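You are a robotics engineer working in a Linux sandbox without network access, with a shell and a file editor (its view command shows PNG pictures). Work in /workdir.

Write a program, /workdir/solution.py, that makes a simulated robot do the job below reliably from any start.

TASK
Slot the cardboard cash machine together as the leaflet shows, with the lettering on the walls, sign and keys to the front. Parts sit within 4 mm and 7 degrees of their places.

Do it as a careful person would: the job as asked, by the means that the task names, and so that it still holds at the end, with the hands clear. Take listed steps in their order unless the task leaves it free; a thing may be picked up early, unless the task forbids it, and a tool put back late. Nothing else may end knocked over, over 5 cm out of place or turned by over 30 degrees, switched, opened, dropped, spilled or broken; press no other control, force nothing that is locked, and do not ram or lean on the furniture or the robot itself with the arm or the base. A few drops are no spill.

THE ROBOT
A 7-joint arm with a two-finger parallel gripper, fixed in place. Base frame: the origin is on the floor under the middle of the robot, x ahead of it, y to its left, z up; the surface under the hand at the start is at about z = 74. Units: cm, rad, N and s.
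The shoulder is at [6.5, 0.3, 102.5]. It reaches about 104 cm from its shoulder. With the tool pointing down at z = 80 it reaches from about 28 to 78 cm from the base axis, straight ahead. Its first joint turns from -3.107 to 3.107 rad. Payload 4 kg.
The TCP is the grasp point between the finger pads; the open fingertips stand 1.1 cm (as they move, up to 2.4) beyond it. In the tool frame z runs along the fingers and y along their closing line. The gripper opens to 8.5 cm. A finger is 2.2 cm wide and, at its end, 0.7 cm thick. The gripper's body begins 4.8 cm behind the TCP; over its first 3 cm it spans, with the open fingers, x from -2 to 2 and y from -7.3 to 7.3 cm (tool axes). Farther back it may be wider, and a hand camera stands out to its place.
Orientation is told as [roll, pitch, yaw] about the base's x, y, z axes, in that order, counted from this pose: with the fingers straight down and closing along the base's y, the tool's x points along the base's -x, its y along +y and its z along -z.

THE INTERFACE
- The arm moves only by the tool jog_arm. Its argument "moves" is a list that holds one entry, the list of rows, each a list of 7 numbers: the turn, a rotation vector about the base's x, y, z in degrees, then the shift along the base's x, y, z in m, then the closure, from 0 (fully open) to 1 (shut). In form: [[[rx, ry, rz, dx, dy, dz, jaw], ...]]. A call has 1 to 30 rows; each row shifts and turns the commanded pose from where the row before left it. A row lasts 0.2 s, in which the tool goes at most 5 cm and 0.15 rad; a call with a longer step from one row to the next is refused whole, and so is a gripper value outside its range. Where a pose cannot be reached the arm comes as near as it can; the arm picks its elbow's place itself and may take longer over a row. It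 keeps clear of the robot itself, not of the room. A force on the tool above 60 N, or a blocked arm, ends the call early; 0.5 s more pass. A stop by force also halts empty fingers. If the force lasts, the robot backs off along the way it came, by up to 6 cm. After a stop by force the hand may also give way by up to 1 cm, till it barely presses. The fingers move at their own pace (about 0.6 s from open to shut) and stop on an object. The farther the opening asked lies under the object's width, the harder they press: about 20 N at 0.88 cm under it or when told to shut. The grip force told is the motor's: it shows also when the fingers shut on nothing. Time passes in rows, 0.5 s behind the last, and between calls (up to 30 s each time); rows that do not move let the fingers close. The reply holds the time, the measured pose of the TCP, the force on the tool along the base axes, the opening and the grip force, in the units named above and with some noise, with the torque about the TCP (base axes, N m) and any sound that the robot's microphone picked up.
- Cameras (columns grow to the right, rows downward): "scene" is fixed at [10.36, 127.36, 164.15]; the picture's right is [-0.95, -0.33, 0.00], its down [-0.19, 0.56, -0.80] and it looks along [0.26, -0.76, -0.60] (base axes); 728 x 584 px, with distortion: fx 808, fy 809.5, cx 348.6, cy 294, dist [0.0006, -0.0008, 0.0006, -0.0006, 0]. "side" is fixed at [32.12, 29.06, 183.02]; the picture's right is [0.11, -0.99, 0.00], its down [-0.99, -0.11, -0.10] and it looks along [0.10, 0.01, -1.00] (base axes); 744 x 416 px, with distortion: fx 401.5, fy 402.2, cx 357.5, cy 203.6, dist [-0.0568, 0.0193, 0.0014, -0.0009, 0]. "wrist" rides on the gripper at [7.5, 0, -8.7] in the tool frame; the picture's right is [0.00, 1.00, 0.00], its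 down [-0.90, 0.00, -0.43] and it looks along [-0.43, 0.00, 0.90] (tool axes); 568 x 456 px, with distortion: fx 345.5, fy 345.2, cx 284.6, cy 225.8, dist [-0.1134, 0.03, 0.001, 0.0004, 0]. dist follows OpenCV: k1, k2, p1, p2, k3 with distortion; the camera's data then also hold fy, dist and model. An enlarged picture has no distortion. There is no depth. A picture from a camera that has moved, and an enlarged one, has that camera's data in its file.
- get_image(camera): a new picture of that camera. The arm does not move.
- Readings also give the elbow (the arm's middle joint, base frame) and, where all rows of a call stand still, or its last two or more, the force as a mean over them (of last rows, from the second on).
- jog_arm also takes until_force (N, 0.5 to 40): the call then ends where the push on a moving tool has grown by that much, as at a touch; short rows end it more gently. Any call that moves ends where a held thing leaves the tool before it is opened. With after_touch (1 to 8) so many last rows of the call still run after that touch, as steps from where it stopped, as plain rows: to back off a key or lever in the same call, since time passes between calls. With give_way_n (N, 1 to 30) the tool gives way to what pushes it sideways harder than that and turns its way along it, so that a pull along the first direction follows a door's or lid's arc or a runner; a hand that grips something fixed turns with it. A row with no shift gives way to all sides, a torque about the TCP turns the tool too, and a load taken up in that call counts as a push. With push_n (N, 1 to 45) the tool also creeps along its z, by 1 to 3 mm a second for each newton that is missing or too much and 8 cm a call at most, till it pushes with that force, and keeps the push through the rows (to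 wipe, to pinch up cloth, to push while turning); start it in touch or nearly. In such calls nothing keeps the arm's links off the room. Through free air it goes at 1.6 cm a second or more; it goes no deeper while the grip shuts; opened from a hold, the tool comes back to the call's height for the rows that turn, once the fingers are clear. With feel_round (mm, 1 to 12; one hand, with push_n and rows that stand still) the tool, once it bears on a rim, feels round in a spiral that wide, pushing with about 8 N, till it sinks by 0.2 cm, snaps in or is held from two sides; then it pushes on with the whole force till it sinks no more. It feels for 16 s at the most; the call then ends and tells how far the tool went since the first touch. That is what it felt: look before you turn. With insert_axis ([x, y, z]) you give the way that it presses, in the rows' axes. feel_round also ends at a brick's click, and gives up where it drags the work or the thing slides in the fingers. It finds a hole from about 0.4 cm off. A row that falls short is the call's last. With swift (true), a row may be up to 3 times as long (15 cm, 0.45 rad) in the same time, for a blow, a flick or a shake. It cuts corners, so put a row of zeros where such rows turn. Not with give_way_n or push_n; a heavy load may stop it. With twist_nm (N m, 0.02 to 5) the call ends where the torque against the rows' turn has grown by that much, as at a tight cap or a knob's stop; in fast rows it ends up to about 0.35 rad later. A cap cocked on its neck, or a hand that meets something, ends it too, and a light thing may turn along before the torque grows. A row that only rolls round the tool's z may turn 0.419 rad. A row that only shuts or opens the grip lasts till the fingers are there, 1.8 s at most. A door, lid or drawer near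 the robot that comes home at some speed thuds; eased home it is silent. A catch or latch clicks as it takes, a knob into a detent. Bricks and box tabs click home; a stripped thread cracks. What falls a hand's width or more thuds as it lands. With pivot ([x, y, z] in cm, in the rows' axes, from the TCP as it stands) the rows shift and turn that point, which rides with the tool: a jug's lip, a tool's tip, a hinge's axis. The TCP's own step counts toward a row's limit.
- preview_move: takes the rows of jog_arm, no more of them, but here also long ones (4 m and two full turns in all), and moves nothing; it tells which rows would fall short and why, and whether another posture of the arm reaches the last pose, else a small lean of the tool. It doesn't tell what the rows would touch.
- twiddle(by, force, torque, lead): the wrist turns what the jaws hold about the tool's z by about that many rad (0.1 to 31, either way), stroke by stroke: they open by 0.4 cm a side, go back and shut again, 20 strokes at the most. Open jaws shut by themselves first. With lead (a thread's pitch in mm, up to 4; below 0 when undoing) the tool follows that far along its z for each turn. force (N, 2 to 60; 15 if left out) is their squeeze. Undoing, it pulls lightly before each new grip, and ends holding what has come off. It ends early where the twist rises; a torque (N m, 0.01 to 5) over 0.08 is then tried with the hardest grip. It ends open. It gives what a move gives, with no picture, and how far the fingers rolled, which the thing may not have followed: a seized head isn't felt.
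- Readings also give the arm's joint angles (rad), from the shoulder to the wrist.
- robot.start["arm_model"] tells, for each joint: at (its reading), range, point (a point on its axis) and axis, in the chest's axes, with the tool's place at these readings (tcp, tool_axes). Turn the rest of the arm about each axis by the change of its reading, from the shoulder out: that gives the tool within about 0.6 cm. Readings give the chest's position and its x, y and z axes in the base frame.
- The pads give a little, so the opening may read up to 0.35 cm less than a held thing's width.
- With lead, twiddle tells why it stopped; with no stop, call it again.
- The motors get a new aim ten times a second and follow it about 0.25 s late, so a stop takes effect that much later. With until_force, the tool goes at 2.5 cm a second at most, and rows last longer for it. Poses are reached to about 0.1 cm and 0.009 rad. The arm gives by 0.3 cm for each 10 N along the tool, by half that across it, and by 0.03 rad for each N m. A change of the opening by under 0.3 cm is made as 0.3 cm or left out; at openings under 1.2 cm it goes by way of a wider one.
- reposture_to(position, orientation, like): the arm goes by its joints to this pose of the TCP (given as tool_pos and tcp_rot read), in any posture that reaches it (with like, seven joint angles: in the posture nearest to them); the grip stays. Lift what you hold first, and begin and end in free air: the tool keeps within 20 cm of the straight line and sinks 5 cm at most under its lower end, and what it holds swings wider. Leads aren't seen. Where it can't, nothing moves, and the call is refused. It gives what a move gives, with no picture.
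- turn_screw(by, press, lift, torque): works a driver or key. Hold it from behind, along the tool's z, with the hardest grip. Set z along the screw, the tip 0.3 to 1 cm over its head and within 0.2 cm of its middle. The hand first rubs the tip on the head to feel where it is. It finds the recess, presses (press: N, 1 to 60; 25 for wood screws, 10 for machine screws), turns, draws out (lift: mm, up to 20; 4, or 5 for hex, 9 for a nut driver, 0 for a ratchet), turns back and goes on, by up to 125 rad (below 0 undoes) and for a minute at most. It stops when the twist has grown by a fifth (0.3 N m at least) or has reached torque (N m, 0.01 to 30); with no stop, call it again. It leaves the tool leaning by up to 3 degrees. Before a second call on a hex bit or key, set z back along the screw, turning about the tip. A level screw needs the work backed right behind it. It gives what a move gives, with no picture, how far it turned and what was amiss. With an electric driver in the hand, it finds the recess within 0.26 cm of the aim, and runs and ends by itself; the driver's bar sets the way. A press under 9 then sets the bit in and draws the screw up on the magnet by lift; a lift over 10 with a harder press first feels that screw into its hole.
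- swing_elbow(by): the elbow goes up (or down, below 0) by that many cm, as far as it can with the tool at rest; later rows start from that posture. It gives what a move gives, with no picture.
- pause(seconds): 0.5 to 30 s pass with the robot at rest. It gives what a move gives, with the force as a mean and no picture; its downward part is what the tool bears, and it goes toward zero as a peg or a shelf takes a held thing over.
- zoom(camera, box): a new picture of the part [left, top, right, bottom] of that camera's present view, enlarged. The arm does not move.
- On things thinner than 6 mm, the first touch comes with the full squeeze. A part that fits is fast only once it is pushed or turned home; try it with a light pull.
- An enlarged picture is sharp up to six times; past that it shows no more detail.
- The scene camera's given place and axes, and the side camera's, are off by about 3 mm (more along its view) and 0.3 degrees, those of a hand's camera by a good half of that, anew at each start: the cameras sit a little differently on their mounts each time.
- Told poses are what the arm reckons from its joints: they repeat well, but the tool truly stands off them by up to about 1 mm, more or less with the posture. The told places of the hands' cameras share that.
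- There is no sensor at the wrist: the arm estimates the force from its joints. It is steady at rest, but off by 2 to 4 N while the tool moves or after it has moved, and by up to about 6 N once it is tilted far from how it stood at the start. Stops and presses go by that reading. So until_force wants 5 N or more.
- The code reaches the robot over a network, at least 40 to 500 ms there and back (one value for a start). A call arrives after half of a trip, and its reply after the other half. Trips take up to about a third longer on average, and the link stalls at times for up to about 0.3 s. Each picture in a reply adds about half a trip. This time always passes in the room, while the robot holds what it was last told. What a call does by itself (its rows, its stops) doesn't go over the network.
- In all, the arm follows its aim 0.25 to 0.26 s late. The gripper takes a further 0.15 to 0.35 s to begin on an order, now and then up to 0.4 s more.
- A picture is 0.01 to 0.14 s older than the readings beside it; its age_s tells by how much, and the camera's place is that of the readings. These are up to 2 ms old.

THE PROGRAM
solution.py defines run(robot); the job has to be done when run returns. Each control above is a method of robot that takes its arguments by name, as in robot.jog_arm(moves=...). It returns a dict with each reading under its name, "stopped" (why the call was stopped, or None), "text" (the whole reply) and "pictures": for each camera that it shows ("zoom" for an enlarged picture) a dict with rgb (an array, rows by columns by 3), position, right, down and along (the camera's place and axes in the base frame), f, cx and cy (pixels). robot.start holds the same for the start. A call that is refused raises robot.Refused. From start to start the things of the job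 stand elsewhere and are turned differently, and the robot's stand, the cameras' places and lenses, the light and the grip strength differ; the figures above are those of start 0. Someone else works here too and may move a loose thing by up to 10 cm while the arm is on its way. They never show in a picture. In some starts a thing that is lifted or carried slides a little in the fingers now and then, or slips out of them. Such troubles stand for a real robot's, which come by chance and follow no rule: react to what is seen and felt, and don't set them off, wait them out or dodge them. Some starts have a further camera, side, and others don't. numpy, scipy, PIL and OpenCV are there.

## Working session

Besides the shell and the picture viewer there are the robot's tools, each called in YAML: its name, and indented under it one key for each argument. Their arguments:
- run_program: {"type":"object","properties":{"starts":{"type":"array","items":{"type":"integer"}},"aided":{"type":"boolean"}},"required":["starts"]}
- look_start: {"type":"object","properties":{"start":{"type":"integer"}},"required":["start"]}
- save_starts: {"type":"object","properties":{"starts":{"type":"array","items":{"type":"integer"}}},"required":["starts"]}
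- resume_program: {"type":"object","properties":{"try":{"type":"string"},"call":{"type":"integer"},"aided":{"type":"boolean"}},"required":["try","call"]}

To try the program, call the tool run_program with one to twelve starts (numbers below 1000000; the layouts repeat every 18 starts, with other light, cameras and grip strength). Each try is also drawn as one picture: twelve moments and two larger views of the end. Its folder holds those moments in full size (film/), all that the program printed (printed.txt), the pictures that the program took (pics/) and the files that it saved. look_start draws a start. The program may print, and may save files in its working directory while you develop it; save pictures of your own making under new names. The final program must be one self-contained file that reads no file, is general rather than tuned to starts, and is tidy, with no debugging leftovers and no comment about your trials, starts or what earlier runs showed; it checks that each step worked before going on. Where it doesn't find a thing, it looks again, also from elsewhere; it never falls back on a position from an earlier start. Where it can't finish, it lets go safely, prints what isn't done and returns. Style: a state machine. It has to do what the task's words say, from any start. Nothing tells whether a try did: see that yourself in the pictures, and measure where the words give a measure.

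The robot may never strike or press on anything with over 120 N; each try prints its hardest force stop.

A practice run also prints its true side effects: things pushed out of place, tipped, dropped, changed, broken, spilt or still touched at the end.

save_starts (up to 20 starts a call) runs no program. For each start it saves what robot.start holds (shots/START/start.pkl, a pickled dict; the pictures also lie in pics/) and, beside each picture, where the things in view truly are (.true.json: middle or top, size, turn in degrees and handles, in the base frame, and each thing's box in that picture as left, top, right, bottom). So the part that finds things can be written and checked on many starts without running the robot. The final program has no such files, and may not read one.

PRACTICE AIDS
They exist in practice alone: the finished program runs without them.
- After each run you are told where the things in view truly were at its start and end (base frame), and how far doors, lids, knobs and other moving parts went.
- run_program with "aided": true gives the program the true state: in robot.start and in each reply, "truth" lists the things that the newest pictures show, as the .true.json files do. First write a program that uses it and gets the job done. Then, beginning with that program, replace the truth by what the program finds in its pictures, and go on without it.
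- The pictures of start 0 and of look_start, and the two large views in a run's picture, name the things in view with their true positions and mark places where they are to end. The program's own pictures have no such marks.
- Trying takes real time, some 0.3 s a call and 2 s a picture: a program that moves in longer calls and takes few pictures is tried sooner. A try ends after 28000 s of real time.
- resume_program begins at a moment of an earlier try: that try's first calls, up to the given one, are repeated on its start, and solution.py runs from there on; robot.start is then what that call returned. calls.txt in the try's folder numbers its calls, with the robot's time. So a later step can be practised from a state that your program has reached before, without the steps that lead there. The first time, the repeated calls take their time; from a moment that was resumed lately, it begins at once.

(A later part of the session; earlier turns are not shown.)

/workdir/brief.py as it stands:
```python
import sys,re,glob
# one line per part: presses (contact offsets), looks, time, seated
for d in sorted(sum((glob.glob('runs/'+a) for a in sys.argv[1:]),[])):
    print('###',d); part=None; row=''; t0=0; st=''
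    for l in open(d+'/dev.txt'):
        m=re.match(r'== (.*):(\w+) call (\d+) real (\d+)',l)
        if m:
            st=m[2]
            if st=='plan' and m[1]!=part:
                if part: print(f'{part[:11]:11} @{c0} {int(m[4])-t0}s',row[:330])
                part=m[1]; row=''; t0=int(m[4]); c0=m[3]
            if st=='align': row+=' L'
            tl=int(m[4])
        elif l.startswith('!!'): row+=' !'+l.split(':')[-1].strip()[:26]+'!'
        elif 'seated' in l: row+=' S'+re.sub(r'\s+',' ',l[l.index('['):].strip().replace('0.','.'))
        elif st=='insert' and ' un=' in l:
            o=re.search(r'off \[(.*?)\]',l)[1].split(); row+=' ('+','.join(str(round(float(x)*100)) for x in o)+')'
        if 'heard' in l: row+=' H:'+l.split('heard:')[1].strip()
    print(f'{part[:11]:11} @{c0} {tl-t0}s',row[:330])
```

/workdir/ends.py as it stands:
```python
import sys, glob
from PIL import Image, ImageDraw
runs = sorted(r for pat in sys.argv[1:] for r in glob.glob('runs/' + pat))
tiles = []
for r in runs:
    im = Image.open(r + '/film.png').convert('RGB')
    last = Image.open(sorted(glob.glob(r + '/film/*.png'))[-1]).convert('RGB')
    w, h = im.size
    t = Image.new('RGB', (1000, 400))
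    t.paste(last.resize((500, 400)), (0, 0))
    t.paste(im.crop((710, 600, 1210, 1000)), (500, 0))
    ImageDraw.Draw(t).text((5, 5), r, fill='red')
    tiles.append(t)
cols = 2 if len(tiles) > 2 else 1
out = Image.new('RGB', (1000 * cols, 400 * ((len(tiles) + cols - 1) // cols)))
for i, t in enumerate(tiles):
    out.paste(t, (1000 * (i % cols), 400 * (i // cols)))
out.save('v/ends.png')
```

run_program:
  starts: [91,92,97,98,100,102,103,104,105,106,107,111]

```text
start 91: the program ran to its end; ended at 1548 s after 733 calls; force stops 0; side effects: none; picture: runs/028_start91/film.png
truly, at the start (base frame, cm): yellow motor middle [37.4, 16.1, 75.7], turned 36.0 degrees; red battery middle [41.9, -16.3, 74.8], turned 25.0 degrees; card sleeve middle [39.5, 2.5, 77.5], turned -90.0 degrees; white receipt roll middle [36.6, 7.9, 76.3], turned 62.0 degrees; roller bearer middle [40.0, 58.5, 77.4], turned 0.0 degrees; roller bearer middle [40.0, 54.3, 77.4], turned 0.0 degrees; note roller middle [37.0, 46.5, 76.3], turned 0.0 degrees; note roller middle [42.0, 46.5, 76.3], turned 0.0 degrees; play money bundle middle [36.8, 36.2, 75.4], turned -88.0 degrees; side wall middle [43.0, 67.5, 82.9], turned 0.0 degrees; side wall middle [43.0, 63.0, 82.9], turned 0.0 degrees; front wall middle [55.0, 0.0, 77.8], turned -90.0 degrees; back wall middle [65.0, 0.0, 81.8], turned -90.0 degrees; screen panel middle [60.0, 0.0, 78.8], turned -90.0 degrees; deck panel middle [60.8, 57.5, 77.0], turned -90.0 degrees; key block middle [35.2, 26.3, 75.4], turned 167.0 degrees
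truly, at the end (base frame, cm): yellow motor middle [52.1, 25.8, 76.9], turned 0.0 degrees; red battery middle [59.5, 25.0, 78.4], turned 90.0 degrees; card sleeve middle [52.2, 22.6, 78.7], turned -90.0 degrees; white receipt roll middle [59.7, 31.9, 78.1], turned 47.0 degrees; roller bearer middle [52.8, 35.7, 78.0], turned 0.0 degrees; roller bearer middle [52.8, 28.5, 78.0], turned 0.0 degrees; note roller middle [55.0, 32.2, 79.0], turned 0.0 degrees; note roller middle [50.6, 32.1, 79.0], turned 0.0 degrees; play money bundle middle [52.9, 32.1, 80.5], turned 90.0 degrees; side wall middle [55.0, 37.5, 83.5], turned 0.0 degrees; side wall middle [55.0, 20.5, 83.5], turned 0.0 degrees; front wall middle [48.3, 29.0, 79.6], turned -90.0 degrees; back wall middle [61.5, 29.0, 83.6], turned -90.0 degrees; screen panel middle [58.1, 29.0, 86.6], turned -90.0 degrees; deck panel middle [51.9, 28.9, 83.6], turned -90.0 degrees; key block middle [52.1, 29.4, 83.5], turned -90.0 degrees
battery: the battery is not where it was
card: it does not go in
card: it does not sit in its place
card: the machine is not where it was
card: it does not sit in its place
fitted 19 sim 1547.9 real 3651

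start 92: the program ran to its end; ended at 742 s after 463 calls; force stops 0; side effects: none; picture: runs/028_start92/film.png
truly, at the start (base frame, cm): yellow motor middle [34.2, 6.4, 75.7], turned 127.0 degrees; red battery middle [42.3, -13.2, 77.2], turned -66.0 degrees; card sleeve middle [39.8, 0.0, 77.5], turned -96.0 degrees; white receipt roll middle [32.3, -10.7, 75.5], turned 140.0 degrees; roller bearer middle [40.0, 53.5, 77.4], turned 0.0 degrees; roller bearer middle [40.0, 49.3, 77.4], turned 0.0 degrees; note roller middle [37.0, 41.5, 76.3], turned 0.0 degrees; note roller middle [42.0, 41.5, 76.3], turned 0.0 degrees; play money bundle middle [34.9, 31.5, 75.4], turned 72.0 degrees; side wall middle [43.0, 62.5, 82.9], turned 0.0 degrees; side wall middle [43.0, 58.0, 82.9], turned 0.0 degrees; front wall middle [55.0, -5.0, 77.8], turned -90.0 degrees; back wall middle [65.0, -5.0, 81.8], turned -90.0 degrees; screen panel middle [60.0, -5.0, 78.8], turned -90.0 degrees; deck panel middle [60.8, 52.5, 77.0], turned -90.0 degrees; key block middle [39.0, 19.5, 75.4], turned -90.0 degrees
truly, at the end (base frame, cm): yellow motor middle [52.2, 21.0, 76.9], turned 0.0 degrees; red battery middle [59.5, 20.1, 78.4], turned 91.0 degrees; card sleeve middle [52.1, 17.7, 78.7], turned -90.0 degrees; white receipt roll middle [59.8, 27.1, 78.1], turned 155.0 degrees; roller bearer middle [52.7, 30.9, 78.0], turned 0.0 degrees; roller bearer middle [52.7, 23.7, 78.0], turned 0.0 degrees; note roller middle [54.9, 27.4, 79.0], turned 180.0 degrees; note roller middle [50.5, 27.4, 79.0], turned 180.0 degrees; play money bundle middle [53.0, 27.3, 80.5], turned 90.0 degrees; side wall middle [55.0, 32.6, 83.5], turned 0.0 degrees;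 side wall middle [54.9, 15.6, 83.5], turned 0.0 degrees; front wall middle [48.3, 24.1, 79.6], turned -90.0 degrees; back wall middle [61.6, 24.1, 83.6], turned -90.0 degrees; screen panel middle [57.9, 24.0, 86.6], turned -90.0 degrees; deck panel middle [51.8, 24.1, 83.6], turned -90.0 degrees; key block middle [52.0, 24.6, 83.5], turned -90.0 degrees
receipt roll: the receipt roll is not where it was
fitted 19 sim 742.1 real 1492

start 97: the program ran to its end; ended at 653 s after 433 calls; force stops 0; side effects: none; picture: runs/028_start97/film.png
truly, at the start (base frame, cm): yellow motor middle [43.3, 1.2, 75.7], turned 22.0 degrees; red battery middle [39.8, -5.8, 77.2], turned -126.0 degrees; card sleeve middle [41.1, -18.7, 77.5], turned 95.0 degrees; white receipt roll middle [35.8, 8.5, 75.1], turned -88.0 degrees; roller bearer middle [45.0, 48.5, 77.4], turned 0.0 degrees; roller bearer middle [45.0, 44.3, 77.4], turned 0.0 degrees; note roller middle [42.0, 36.5, 76.3], turned 0.0 degrees; note roller middle [47.0, 36.5, 76.3], turned 0.0 degrees; play money bundle middle [40.7, 25.7, 75.4], turned 15.0 degrees; side wall middle [48.0, 57.5, 82.9], turned 0.0 degrees; side wall middle [48.0, 53.0, 82.9], turned 0.0 degrees; front wall middle [60.0, -10.0, 77.8], turned -90.0 degrees; back wall middle [70.0, -10.0, 81.8], turned -90.0 degrees; screen panel middle [65.0, -10.0, 78.8], turned -90.0 degrees; deck panel middle [65.8, 47.5, 77.0], turned -90.0 degrees; key block middle [40.6, 14.1, 75.4], turned 93.0 degrees
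truly, at the end (base frame, cm): yellow motor middle [57.3, 15.9, 76.9], turned 0.0 degrees; red battery middle [64.5, 15.1, 78.4], turned -90.0 degrees; card sleeve middle [57.3, 12.7, 78.7], turned 90.0 degrees; white receipt roll middle [64.9, 22.1, 78.1], turned 143.0 degrees; roller bearer middle [57.9, 25.9, 78.0], turned 0.0 degrees; roller bearer middle [57.9, 18.6, 78.0], turned 0.0 degrees; note roller middle [60.1, 22.4, 79.0], turned -180.0 degrees; note roller middle [55.7, 22.3, 79.0], turned -180.0 degrees; play money bundle middle [58.1, 22.3, 80.5], turned 90.0 degrees; side wall middle [60.1, 27.6, 83.5], turned 0.0 degrees; side wall middle [60.0, 10.6, 83.5], turned 0.0 degrees; front wall middle [53.5, 19.1, 79.6], turned -90.0 degrees; back wall middle [66.7, 19.1, 83.6], turned -90.0 degrees; screen panel middle [63.1, 19.1, 86.6], turned -90.0 degrees; deck panel middle [57.0, 19.0, 83.6], turned -90.0 degrees; key block middle [57.1, 19.5, 83.5], turned -90.0 degrees
fitted 19 sim 652.6 real 1309

start 98: the program ran to its end; ended at 796 s after 469 calls; force stops 0; side effects: none; picture: runs/028_start98/film.png
truly, at the start (base frame, cm): yellow motor middle [39.5, 17.5, 75.7], turned 0.0 degrees; red battery middle [38.5, 12.5, 77.2], turned -90.0 degrees; card sleeve middle [39.0, -4.1, 77.5], turned 130.0 degrees; white receipt roll middle [30.2, 14.6, 75.1], turned 96.0 degrees; roller bearer middle [40.0, 63.5, 77.4], turned 0.0 degrees; roller bearer middle [40.0, 59.3, 77.4], turned 0.0 degrees; note roller middle [37.0, 51.5, 76.3], turned 0.0 degrees; note roller middle [42.0, 51.5, 76.3], turned 0.0 degrees; play money bundle middle [37.5, 32.1, 75.4], turned -93.0 degrees; side wall middle [43.0, 72.5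, 82.9], turned 0.0 degrees; side wall middle [43.0, 68.0, 82.9], turned 0.0 degrees; front wall middle [55.0, 5.0, 77.8], turned -90.0 degrees; back wall middle [65.0, 5.0, 81.8], turned -90.0 degrees; screen panel middle [60.0, 5.0, 78.8], turned -90.0 degrees; deck panel middle [60.8, 62.5, 77.0], turned -90.0 degrees; key block middle [36.4, 24.8, 75.4], turned -80.0 degrees
truly, at the end (base frame, cm): yellow motor middle [52.2, 30.9, 76.9], turned 0.0 degrees; red battery middle [59.5, 29.9, 78.4], turned 90.0 degrees; card sleeve middle [52.2, 27.6, 78.7], turned 90.0 degrees; white receipt roll middle [59.7, 37.0, 78.1], turned 112.0 degrees; roller bearer middle [52.9, 40.8, 78.0], turned -1.0 degrees; roller bearer middle [52.9, 33.6, 78.0], turned 0.0 degrees; note roller middle [55.1, 37.3, 79.0], turned 180.0 degrees; note roller middle [50.7, 37.3, 79.0], turned 180.0 degrees; play money bundle middle [53.1, 37.2, 80.5], turned -90.0 degrees; side wall middle [55.0, 42.5, 83.5], turned 0.0 degrees; side wall middle [55.0, 25.5, 83.5], turned 0.0 degrees; front wall middle [48.4, 34.0, 79.6], turned -90.0 degrees; back wall middle [61.6, 34.0, 83.6], turned -90.0 degrees; screen panel middle [58.0, 34.0, 86.6], turned -90.0 degrees; deck panel middle [51.8, 34.0, 83.6], turned -90.0 degrees; key block middle [52.0, 34.5, 83.5], turned -90.0 degrees
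fitted 19 sim 796.3 real 1611

start 100: the program ran to its end; ended at 815 s after 523 calls; force stops 0; side effects: none; picture: runs/028_start100/film.png
truly, at the start (base frame, cm): yellow motor middle [42.1, 16.0, 75.3], turned 88.0 degrees; red battery middle [45.0, -6.9, 77.2], turned 159.0 degrees; card sleeve middle [50.7, 0.5, 77.5], turned -76.0 degrees; white receipt roll middle [49.3, 17.6, 76.3], turned -90.0 degrees; roller bearer middle [50.0, 58.5, 77.4], turned 0.0 degrees; roller bearer middle [50.0, 54.3, 77.4], turned 0.0 degrees; note roller middle [47.0, 46.5, 76.3], turned 0.0 degrees; note roller middle [52.0, 46.5, 76.3], turned 0.0 degrees; play money bundle middle [52.0, 36.9, 75.4], turned 0.0 degrees; side wall middle [53.0, 67.5, 82.9], turned 0.0 degrees; side wall middle [53.0, 63.0, 82.9], turned 0.0 degrees; front wall middle [65.0, 0.0, 77.8], turned -90.0 degrees; back wall middle [75.0, 0.0, 81.8], turned -90.0 degrees; screen panel middle [70.0, 0.0, 78.8], turned -90.0 degrees; deck panel middle [70.8, 57.5, 77.0], turned -90.0 degrees; key block middle [44.7, 6.7, 75.4], turned -37.0 degrees
truly, at the end (base frame, cm): yellow motor middle [62.2, 25.9, 76.9], turned 0.0 degrees; red battery middle [69.6, 25.0, 78.4], turned -90.0 degrees; card sleeve middle [62.3, 22.7, 78.7], turned -90.0 degrees; white receipt roll middle [69.9, 32.0, 78.1], turned -98.0 degrees; roller bearer middle [62.9, 35.8, 78.0], turned 0.0 degrees; roller bearer middle [62.9, 28.6, 78.0], turned 0.0 degrees; note roller middle [65.1, 32.2, 79.0], turned 180.0 degrees; note roller middle [60.7, 32.3, 79.0], turned -180.0 degrees; play money bundle middle [63.1, 32.2, 80.5], turned -90.0 degrees; side wall middle [65.1, 37.5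, 83.5], turned 0.0 degrees; side wall middle [65.1, 20.5, 83.5], turned 0.0 degrees; front wall middle [58.4, 29.1, 79.6], turned -90.0 degrees; back wall middle [71.7, 29.0, 83.6], turned -90.0 degrees; screen panel middle [68.2, 29.1, 86.6], turned -90.0 degrees; deck panel middle [62.0, 29.0, 83.6], turned -90.0 degrees; key block middle [62.2, 29.5, 83.5], turned -90.0 degrees
motor: it has slipped out of the fingers
left side wall: it does not sit in its place
fitted 19 sim 815.5 real 1687

start 102: the program ran to its end; ended at 795 s after 441 calls; force stops 0; side effects: none; picture: runs/028_start102/film.png
truly, at the start (base frame, cm): yellow motor middle [37.7, 5.9, 75.7], turned 166.0 degrees; red battery middle [33.7, -12.1, 77.2], turned -139.0 degrees; card sleeve middle [38.8, -17.8, 77.5], turned 108.0 degrees; white receipt roll middle [39.9, 25.2, 76.3], turned -39.0 degrees; roller bearer middle [40.0, 48.5, 77.4], turned 0.0 degrees; roller bearer middle [40.0, 44.3, 77.4], turned 0.0 degrees; note roller middle [37.0, 36.5, 76.3], turned 0.0 degrees; note roller middle [42.0, 36.5, 76.3], turned 0.0 degrees; play money bundle middle [33.0, 23.7, 75.3], turned -2.0 degrees; side wall middle [43.0, 57.5, 82.9], turned 0.0 degrees; side wall middle [43.0, 53.0, 82.9], turned 0.0 degrees; front wall middle [55.0, -10.0, 77.8], turned -90.0 degrees; back wall middle [65.0, -10.0, 81.8], turned -90.0 degrees; screen panel middle [60.0, -10.0, 78.8], turned -90.0 degrees; deck panel middle [60.8, 47.5, 77.0], turned -90.0 degrees; key block middle [34.7, -7.1, 75.4], turned 180.0 degrees
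truly, at the end (base frame, cm): yellow motor middle [52.2, 16.0, 76.9], turned 0.0 degrees; red battery middle [59.6, 15.1, 78.4], turned -90.0 degrees; card sleeve middle [52.2, 12.8, 78.7], turned -90.0 degrees; white receipt roll middle [59.9, 22.1, 78.1], turned 152.0 degrees; roller bearer middle [52.8, 25.9, 78.0], turned 0.0 degrees; roller bearer middle [52.8, 18.7, 78.0], turned 0.0 degrees; note roller middle [55.1, 22.4, 79.0], turned -179.0 degrees; note roller middle [50.7, 22.4, 79.0], turned -153.0 degrees; play money bundle middle [53.1, 22.4, 80.5], turned 90.0 degrees; side wall middle [55.0, 27.6, 83.5], turned 0.0 degrees; side wall middle [55.0, 10.6, 83.5], turned 0.0 degrees; front wall middle [48.4, 19.1, 79.6], turned -90.0 degrees; back wall middle [61.6, 19.1, 83.6], turned -90.0 degrees; screen panel middle [57.9, 19.1, 86.6], turned -90.0 degrees; deck panel middle [51.8, 19.0, 83.6], turned -90.0 degrees; key block middle [51.9, 19.6, 83.5], turned -90.0 degrees
fitted 19 sim 795.1 real 1546

start 103: the program ran to its end; ended at 776 s after 439 calls; force stops 0; side effects: none; picture: runs/028_start103/film.png
truly, at the start (base frame, cm): yellow motor middle [49.3, -13.4, 75.7], turned 1.0 degrees; red battery middle [47.6, 23.5, 77.2], turned 117.0 degrees; card sleeve middle [49.5, -2.5, 77.5], turned -90.0 degrees; white receipt roll middle [40.6, 38.9, 75.1], turned 83.0 degrees; roller bearer middle [50.0, 53.5, 77.4], turned 0.0 degrees; roller bearer middle [50.0, 49.3, 77.4], turned 0.0 degrees; note roller middle [47.0, 41.5, 76.3], turned 0.0 degrees; note roller middle [52.0, 41.5, 76.3], turned 0.0 degrees; play money bundle middle [47.0, 29.6, 75.4], turned -78.0 degrees; side wall middle [53.0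, 62.5, 82.9], turned 0.0 degrees; side wall middle [53.0, 58.0, 82.9], turned 0.0 degrees; front wall middle [65.0, -5.0, 77.8], turned -90.0 degrees; back wall middle [75.0, -5.0, 81.8], turned -90.0 degrees; screen panel middle [70.0, -5.0, 78.8], turned -90.0 degrees; deck panel middle [70.8, 52.5, 77.0], turned -90.0 degrees; key block middle [46.1, 14.7, 75.4], turned 163.0 degrees
truly, at the end (base frame, cm): yellow motor middle [62.3, 20.9, 76.9], turned 0.0 degrees; red battery middle [69.6, 20.0, 78.4], turned 90.0 degrees; card sleeve middle [62.3, 17.7, 78.7], turned -90.0 degrees; white receipt roll middle [69.8, 27.0, 78.1], turned -82.0 degrees; roller bearer middle [62.9, 30.8, 78.0], turned 0.0 degrees; roller bearer middle [62.9, 23.6, 78.0], turned 0.0 degrees; note roller middle [65.1, 27.4, 79.0], turned 180.0 degrees; note roller middle [60.7, 27.3, 79.0], turned 180.0 degrees; play money bundle middle [63.2, 27.1, 80.5], turned -90.0 degrees; side wall middle [65.1, 32.5, 83.5], turned 0.0 degrees; side wall middle [65.1, 15.5, 83.5], turned 0.0 degrees; front wall middle [58.5, 24.0, 79.6], turned -90.0 degrees; back wall middle [71.7, 24.1, 83.6], turned -90.0 degrees; screen panel middle [68.1, 24.0, 86.6], turned -90.0 degrees; deck panel middle [61.9, 24.0, 83.6], turned -90.0 degrees; key block middle [62.1, 24.6, 83.5], turned -90.0 degrees
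fitted 19 sim 776.2 real 1505

start 104: the program ran to its end; ended at 683 s after 435 calls; force stops 0; side effects: none; picture: runs/028_start104/film.png
truly, at the start (base frame, cm): yellow motor middle [17.2, -50.6, 75.7], turned -15.0 degrees; red battery middle [21.7, -38.0, 76.4], turned 49.0 degrees; card sleeve middle [11.4, -56.1, 77.5], turned -143.0 degrees; white receipt roll middle [21.4, -47.0, 76.3], turned 167.0 degrees; roller bearer middle [59.0, -11.7, 77.4], turned -45.0 degrees; roller bearer middle [56.1, -14.6, 77.4], turned -45.0 degrees; note roller middle [48.4, -18.0, 76.3], turned -45.0 degrees; note roller middle [52.0, -21.6, 76.3], turned -45.0 degrees; play money bundle middle [39.5, -26.3, 75.4], turned -22.0 degrees; side wall middle [67.5, -7.4, 82.9], turned -45.0 degrees; side wall middle [64.3, -10.6, 82.9], turned -45.0 degrees; front wall middle [28.3, -63.6, 77.8], turned -135.0 degrees; back wall middle [35.3, -70.7, 81.8], turned -135.0 degrees; screen panel middle [31.8, -67.2, 78.8], turned -135.0 degrees; deck panel middle [73.1, -27.1, 77.0], turned -135.0 degrees; key block middle [34.3, -35.0, 75.4], turned -135.0 degrees
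truly, at the end (base frame, cm): yellow motor middle [44.7, -43.3, 76.9], turned -45.0 degrees; red battery middle [49.1, -49.2, 78.4], turned 44.0 degrees; card sleeve middle [42.3, -45.6, 78.7], turned -135.0 degrees; white receipt roll middle [54.3, -44.4, 78.1], turned 172.0 degrees; roller bearer middle [52.1, -36.7, 78.0], turned -45.0 degrees; roller bearer middle [46.9, -41.9, 78.0], turned -45.0 degrees; note roller middle [51.0, -40.8, 79.0], turned 135.0 degrees; note roller middle [48.0, -37.7, 79.0], turned 135.0 degrees; play money bundle middle [49.7, -39.5, 80.5], turned -135.0 degrees; side wall middle [54.9, -37.2, 83.5], turned -45.0 degrees; side wall middle [42.8, -49.2, 83.5], turned -45.0 degrees; front wall middle [44.2, -38.5, 79.6], turned -135.0 degrees; back wall middle [53.5, -47.8, 83.6], turned -135.0 degrees; screen panel middle [50.9, -45.3, 86.6], turned -135.0 degrees; deck panel middle [46.6, -41.0, 83.6], turned -135.0 degrees; key block middle [47.1, -40.7, 83.5], turned -135.0 degrees
fitted 19 sim 683.1 real 1399

start 105: the program ran to its end; ended at 716 s after 438 calls; force stops 0; side effects: none; picture: runs/028_start105/film.png
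truly, at the start (base frame, cm): yellow motor middle [42.4, 6.0, 75.7], turned 134.0 degrees; red battery middle [41.8, -16.6, 77.2], turned 121.0 degrees; card sleeve middle [39.4, -5.9, 77.5], turned 128.0 degrees; white receipt roll middle [35.1, 12.4, 75.1], turned -79.0 degrees; roller bearer middle [45.0, 48.5, 77.4], turned 0.0 degrees; roller bearer middle [45.0, 44.3, 77.4], turned 0.0 degrees; note roller middle [42.0, 36.5, 76.3], turned 0.0 degrees; note roller middle [47.0, 36.5, 76.3], turned 0.0 degrees; play money bundle middle [40.1, 24.2, 75.4], turned -151.0 degrees; side wall middle [48.0, 57.5, 82.9], turned 0.0 degrees; side wall middle [48.0, 53.0, 82.9], turned 0.0 degrees; front wall middle [60.0, -10.0, 77.8], turned -90.0 degrees; back wall middle [70.0, -10.0, 81.8], turned -90.0 degrees; screen panel middle [65.0, -10.0, 78.8], turned -90.0 degrees; deck panel middle [65.8, 47.5, 77.0], turned -90.0 degrees; key block middle [44.0, 14.5, 75.4], turned -90.0 degrees
truly, at the end (base frame, cm): yellow motor middle [57.2, 16.0, 76.9], turned 0.0 degrees; red battery middle [64.6, 15.1, 78.4], turned 90.0 degrees; card sleeve middle [57.2, 12.8, 78.7], turned 90.0 degrees; white receipt roll middle [64.8, 22.2, 78.1], turned -83.0 degrees; roller bearer middle [57.8, 25.8, 78.0], turned 0.0 degrees; roller bearer middle [57.8, 18.7, 78.0], turned 0.0 degrees; note roller middle [60.0, 22.4, 79.0], turned 168.0 degrees; note roller middle [55.6, 22.3, 79.0], turned 179.0 degrees; play money bundle middle [58.0, 22.3, 80.5], turned 90.0 degrees; side wall middle [60.0, 27.6, 83.5], turned 0.0 degrees; side wall middle [60.0, 10.6, 83.5], turned 0.0 degrees; front wall middle [53.5, 19.1, 79.6], turned -90.0 degrees; back wall middle [66.7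, 19.1, 83.6], turned -90.0 degrees; screen panel middle [63.1, 19.1, 86.6], turned -90.0 degrees; deck panel middle [56.9, 19.1, 83.6], turned -90.0 degrees; key block middle [57.1, 19.6, 83.5], turned -90.0 degrees
fitted 19 sim 716.1 real 1397

start 106: the program ran to its end; ended at 695 s after 457 calls; force stops 0; side effects: none; picture: runs/028_start106/film.png
truly, at the start (base frame, cm): yellow motor middle [44.2, -14.5, 75.7], turned -35.0 degrees; red battery middle [44.5, 18.2, 77.2], turned 100.0 degrees; card sleeve middle [45.9, -2.6, 77.5], turned -147.0 degrees; white receipt roll middle [45.5, 12.0, 76.3], turned -64.0 degrees; roller bearer middle [50.0, 53.5, 77.4], turned 0.0 degrees; roller bearer middle [50.0, 49.3, 77.4], turned 0.0 degrees; note roller middle [47.0, 41.5, 76.3], turned 0.0 degrees; note roller middle [52.0, 41.5, 76.3], turned 0.0 degrees; play money bundle middle [46.6, 28.5, 75.4], turned 50.0 degrees; side wall middle [53.0, 62.5, 82.9], turned 0.0 degrees; side wall middle [53.0, 58.0, 82.9], turned 0.0 degrees; front wall middle [65.0, -5.0, 77.8], turned -90.0 degrees; back wall middle [75.0, -5.0, 81.8], turned -90.0 degrees; screen panel middle [70.0, -5.0, 78.8], turned -90.0 degrees; deck panel middle [70.8, 52.5, 77.0], turned -90.0 degrees; key block middle [49.0, 19.5, 75.4], turned -90.0 degrees
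truly, at the end (base frame, cm): yellow motor middle [62.3, 21.0, 76.9], turned 0.0 degrees; red battery middle [69.5, 20.1, 78.4], turned 90.0 degrees; card sleeve middle [62.2, 17.7, 78.7], turned 90.0 degrees; white receipt roll middle [69.9, 27.1, 78.1], turned -176.0 degrees; roller bearer middle [62.9, 30.9, 78.0], turned 0.0 degrees; roller bearer middle [62.9, 23.6, 78.0], turned 0.0 degrees; note roller middle [65.1, 27.4, 79.0], turned -180.0 degrees; note roller middle [60.7, 27.4, 79.0], turned 0.0 degrees; play money bundle middle [63.1, 27.2, 80.5], turned -90.0 degrees; side wall middle [65.0, 32.5, 83.5], turned 0.0 degrees; side wall middle [65.1, 15.5, 83.5], turned 0.0 degrees; front wall middle [58.5, 24.0, 79.6], turned -90.0 degrees; back wall middle [71.7, 24.0, 83.6], turned -90.0 degrees; screen panel middle [68.1, 24.0, 86.6], turned -90.0 degrees; deck panel middle [61.9, 23.9, 83.6], turned -90.0 degrees; key block middle [62.1, 24.4, 83.5], turned -90.0 degrees
fitted 19 sim 695.3 real 1505

start 107: the program ran to its end; ended at 1727 s after 929 calls; force stops 0; side effects: none; picture: runs/028_start107/film.png
truly, at the start (base frame, cm): yellow motor middle [42.5, 5.0, 75.5], turned -155.0 degrees; red battery middle [45.6, -3.2, 77.2], turned 20.0 degrees; card sleeve middle [52.2, -7.6, 77.5], turned 167.0 degrees; white receipt roll middle [52.0, -19.1, 76.3], turned 151.0 degrees; roller bearer middle [50.0, 48.5, 77.4], turned 0.0 degrees; roller bearer middle [50.0, 44.3, 77.4], turned 0.0 degrees; note roller middle [47.0, 36.5, 76.3], turned 0.0 degrees; note roller middle [52.0, 36.5, 76.3], turned 0.0 degrees; play money bundle middle [47.3, 23.1, 75.4], turned -1.0 degrees; side wall middle [53.0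, 57.5, 82.9], turned 0.0 degrees; side wall middle [53.0, 53.0, 82.9], turned 0.0 degrees; front wall middle [65.0, -10.0, 77.8], turned -90.0 degrees; back wall middle [75.0, -10.0, 81.8], turned -90.0 degrees; screen panel middle [70.0, -10.0, 78.8], turned -90.0 degrees; deck panel middle [70.8, 47.5, 77.0], turned -90.0 degrees; key block middle [49.0, 14.5, 75.4], turned -90.0 degrees
truly, at the end (base frame, cm): yellow motor middle [62.2, 15.8, 76.9], turned 0.0 degrees; red battery middle [69.5, 14.9, 78.4], turned -90.0 degrees; card sleeve middle [62.1, 12.6, 78.7], turned -90.0 degrees; white receipt roll middle [69.8, 21.9, 78.1], turned 146.0 degrees; roller bearer middle [62.8, 25.8, 78.0], turned 0.0 degrees; roller bearer middle [62.7, 18.5, 78.0], turned 0.0 degrees; note roller middle [64.9, 22.0, 79.0], turned -167.0 degrees; note roller middle [60.5, 22.0, 79.0], turned -161.0 degrees; play money bundle middle [62.9, 22.1, 80.5], turned -90.0 degrees; side wall middle [64.9, 27.4, 83.5], turned 0.0 degrees; side wall middle [64.9, 10.4, 83.5], turned 0.0 degrees; front wall middle [58.4, 18.9, 79.6], turned -90.0 degrees; back wall middle [71.6, 18.8, 83.6], turned -90.0 degrees; screen panel middle [68.0, 18.9, 86.6], turned -90.0 degrees; deck panel middle [61.7, 18.8, 83.6], turned -90.0 degrees; key block middle [61.9, 19.2, 83.5], turned -90.0 degrees
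money: it has slipped out of the fingers
card: it does not go in
card: it does not sit in its place
card: it does not go in
card: it does not sit in its place
back wall: it is no longer in its place
back wall: there is no way to take hold of it
back wall: there is no way to take hold of it
back wall: it is nowhere to be seen
back wall: it is nowhere to be seen
fitted 18 sim 1726.3 real 4331

start 111: the program ran to its end; ended at 846 s after 489 calls; force stops 0; side effects: none; picture: runs/028_start111/film.png
truly, at the start (base frame, cm): yellow motor middle [32.8, -1.0, 75.6], turned -131.0 degrees; red battery middle [39.8, -3.9, 77.2], turned 39.0 degrees; card sleeve middle [35.5, -13.9, 77.5], turned -146.0 degrees; white receipt roll middle [36.8, 15.9, 76.3], turned -84.0 degrees; roller bearer middle [40.0, 53.5, 77.4], turned 0.0 degrees; roller bearer middle [40.0, 49.3, 77.4], turned 0.0 degrees; note roller middle [37.0, 41.5, 76.3], turned 0.0 degrees; note roller middle [42.0, 41.5, 76.3], turned 0.0 degrees; play money bundle middle [38.7, 29.5, 75.4], turned 0.0 degrees; side wall middle [43.0, 62.5, 82.9], turned 0.0 degrees; side wall middle [43.0, 58.0, 82.9], turned 0.0 degrees; front wall middle [55.0, -5.0, 77.8], turned -90.0 degrees; back wall middle [65.0, -5.0, 81.8], turned -90.0 degrees; screen panel middle [60.0, -5.0, 78.8], turned -90.0 degrees; deck panel middle [60.8, 52.5, 77.0], turned -90.0 degrees; key block middle [37.2, 20.9, 75.4], turned 2.0 degrees
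truly, at the end (base frame, cm): yellow motor middle [52.3, 21.0, 76.9], turned -1.0 degrees; red battery middle [59.5, 20.0, 78.4], turned -90.0 degrees; card sleeve middle [52.3, 17.7, 78.7], turned -90.0 degrees; white receipt roll middle [59.8, 27.1, 78.1], turned -70.0 degrees; roller bearer middle [52.9, 23.7, 78.0], turned 0.0 degrees; note roller middle [55.1, 27.3, 79.0], turned -179.0 degrees; note roller middle [50.7, 27.4, 79.0], turned -179.0 degrees; play money bundle middle [53.1, 27.3, 80.5], turned -90.0 degrees; side wall middle [55.0, 32.6, 83.5], turned 0.0 degrees; side wall middle [55.1, 15.6, 83.5], turned 0.0 degrees; front wall middle [48.5, 24.1, 79.6], turned -90.0 degrees; back wall middle [61.7, 24.1, 83.6], turned -90.0 degrees; screen panel middle [58.0, 24.1, 86.6], turned -90.0 degrees; deck panel middle [51.9, 24.1, 83.6], turned -90.0 degrees; key block middle [52.1, 24.6, 83.5], turned -90.0 degrees; purple cash card middle [52.2, 17.6, 81.2], turned 0.0 degrees
motor: it does not sit in its place
key block: it has been shifted
fitted 19 sim 846.4 real 1594
```

```bash
cd /workdir; python brief.py '028*' | cut -c1-900 | grep -E '###|!|card  '; python ends.py '028_start91' '028_start107'
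```

```text
### runs/028_start100
motor       @49 235s  !it has slipped out of the ! L (6,-1,165) (-4,2,-1) L (0,0,103) (-4,-3,17) (-6,-3,17) S[-.07 -.02 -.03 -.24 .78 .32]
left side w @293 180s  L (6,0,160) (-11,4,111) (-20,4,21) (-18,3,14) !it does not sit in its pla! L (-10,4,19) (-11,4,14) S[-.06 .02 .13 .15 .03 .19]
card        @432 74s  L (-1,7,664) (-1,-4,166) (8,3,18) (8,2,18) S[ .08 .01 .06 -.28 .25 .00]
### runs/028_start102
card        @351 81s  L (5,-2,664) (1,0,164) (3,1,14) S[-.02 .07 .03 .30 -.24 -.07]
### runs/028_start103
card        @347 80s  L (-3,5,666) (0,-5,187) (2,9,31) (3,10,31) S[ .01 .06 .05 .00 -.65 .52]
### runs/028_start104
card        @342 62s  L (-1,-3,663) (-2,5,171) (5,-2,6) S[ .02 .04 -.01 -1.64 -.38 -.04]
### runs/028_start105
card        @347 71s  L (6,0,667) (-2,-1,190) (11,0,22) (7,-3,22) S[-.03 .01 .05 -.10 1.26 -.38]
### runs/028_start106
card        @365 74s  L (-5,3,668) (8,-2,418) (9,8,8) S[-.02 .05 -.04 1.27 -.14 -.34]
### runs/028_start107
money       @194 141s  !it has slipped out of the ! L L (3,5,124) (3,0,-6) S[ .06 -.02 .03 .37 -.00 .08]
card        @388 1780s  L (-3,1,667) (4,0,417) (11,1,416) (-16,1,419) (-14,6,417) (-12,-8,421) (-3,-6,416) L (0,6,435) (5,2,420) (9,7,416) (-12,-8,420) (-2,-2,419) (-16,-10,417) (-14,-12,416) L (8,1,424) (16,-7,410) (25,-15,405) (4,-11,410) (8,-2,406) (-5,-3,407) (-7,-3,406) L (6,-7,431) (18,-8,413) (31,-4,412) (1,-9,414) (5,-15,410) (7,-2,414) (14,4,
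sign        @680 79s  L (1,3,163) (5,0,-5) S[-.00 -.17 .16 -.09 .28 .26] !it is no longer in its pla!
back wall   @709 831s  !there is no way to take ho! !there is no way to take ho! !it is nowhere to be seen! !it is nowhere to be seen!
### runs/028_start111
motor       @49 150s  L (3,-2,101) (-5,9,63) (10,-7,64) (7,3,16) (3,5,15) !it does not sit in its pla! L (2,-1,108) (6,0,0) S[ .03 .03 -.04 -.26 .21 -.45]
card        @381 68s  L (-4,-1,662) (1,0,173) (-2,-5,13) S[ .07 .01 -.02 -1.40 .42 .90]
key block   @402 124s  !it has been shifted! L (6,1,74) (-1,1,0) S[ .02 .03 .01 -.21 -.34 .12]
### runs/028_start91
battery     @29 259s  !the battery is not where i! L (3,-2,159) (-1,3,-17) L (-7,6,104) (7,0,-3) S[ .05 .02 -.04 -.74 .03 -179.71]
card        @419 1829s  L (-1,0,670) (0,3,436) (12,8,433) (-9,-4,435) (-10,-4,432) (-2,-2,436) (4,4,432) L (10,1,435) (5,0,422) (8,2,419) (-2,-5,422) (-3,-1,419) (5,-12,421) (9,-9,420) L (-7,8,440) (-11,9,416) (-17,14,412) (-25,3,417) (-20,2,414) (-20,-6,414) (-16,-5,412) L (-1,9,371) (0,3,347) (3,4,346) (-1,-3,346) (-3,2,344) (-4,5,346) (2,1,342) L (
### runs/028_start92
receipt rol @70 150s  !the receipt roll is not wh! L (7,-1,444) (0,-2,13) (2,6,-7) S[ .02 .05 -.02 .14 .18 .73]
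card        @373 65s  L (11,6,663) (7,-10,166) (-1,3,5) S[-.03 .06 -.01 .02 -.85 .36]
### runs/028_start97
card        @343 58s  L (4,2,667) (-9,1,182) (7,-3,10) S[ .09 .06 .04 -1.56 .12 .19]
### runs/028_start98
card        @371 73s  L (9,5,670) (-2,2,183) (1,3,6) S[ .02 .04 -.02 -.34 -.30 1.31]
```

View /workdir/v/ends.png

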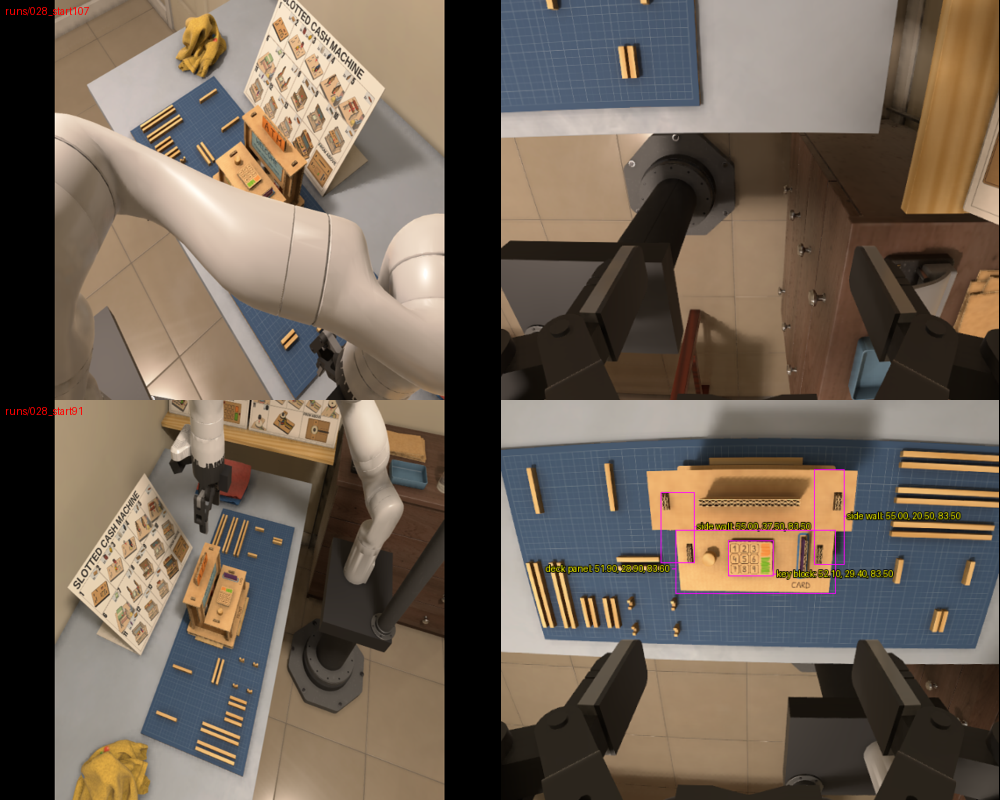

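```bash
cd /workdir && ls && ls runs | tail -30 && wc -l src/*.py
```

```text
ba.py
brief.py
build.py
cal0.pkl
cal1.pkl
dev.py
e1.py
e2.py
e3.py
e4.py
e5.py
e6.py
e7.py
ed1.py
ed2.py
ed3.py
ed4.py
ed5.py
ed6.py
ends.py
firsts.py
hooks.py
kin.py
lib0.py
mktail.py
montage.py
mv.py
ortho.py
pics
replay.py
runs
seg.sh
shots
solution.py
src
src_015
src_016
src_017
src_019
src_022
src_024
src_026
start0
sub.py
t1.py
t10.py
t11.py
t12.py
t13.py
t14.py
t15.py
t16.py
t17.py
t18.py
t19.py
t2.py
t20.py
t21.py
t22.py
t23.py
t24.py
t25.py
t26.py
t27.py
t28.py
t29.py
t3.py
t30.py
t31.py
t32.py
t33.py
t34.py
t35.py
t36.py
t37.py
t38.py
t39.py
t4.py
t40.py
t41.py
t42.py
t43.py
t44.pkl
t44.py
t45.py
t46.py
t47.py
t48.py
t49.py
t5.py
t50.py
t51.py
t52.py
t53.py
t54.py
t55.py
t56.py
t57.py
t6.py
t7.py
t8.py
t9.py
tail1.py
tail2.py
tail3.py
unused.py
v
x1.py
x2.py
x3.py
023_start9
024_start13
024_start14
024_start2
024_start6
025_start13
026_start53
026_start60
026_start64
026_start67
027_start72
027_start73
027_start74
027_start76
027_start77
027_start81
027_start83
027_start87
028_start100
028_start102
028_start103
028_start104
028_start105
028_start106
028_start107
028_start111
028_start91
028_start92
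028_start97
028_start98
   310 src/a_geom.py
   229 src/b_parts.py
   205 src/c_vision.py
   224 src/d_arm.py
   116 src/e_plan.py
   160 src/e_qgrasp.py
   288 src/f_find.py
   790 src/g_job.py
     7 src/z_run.py
  2329 total
```

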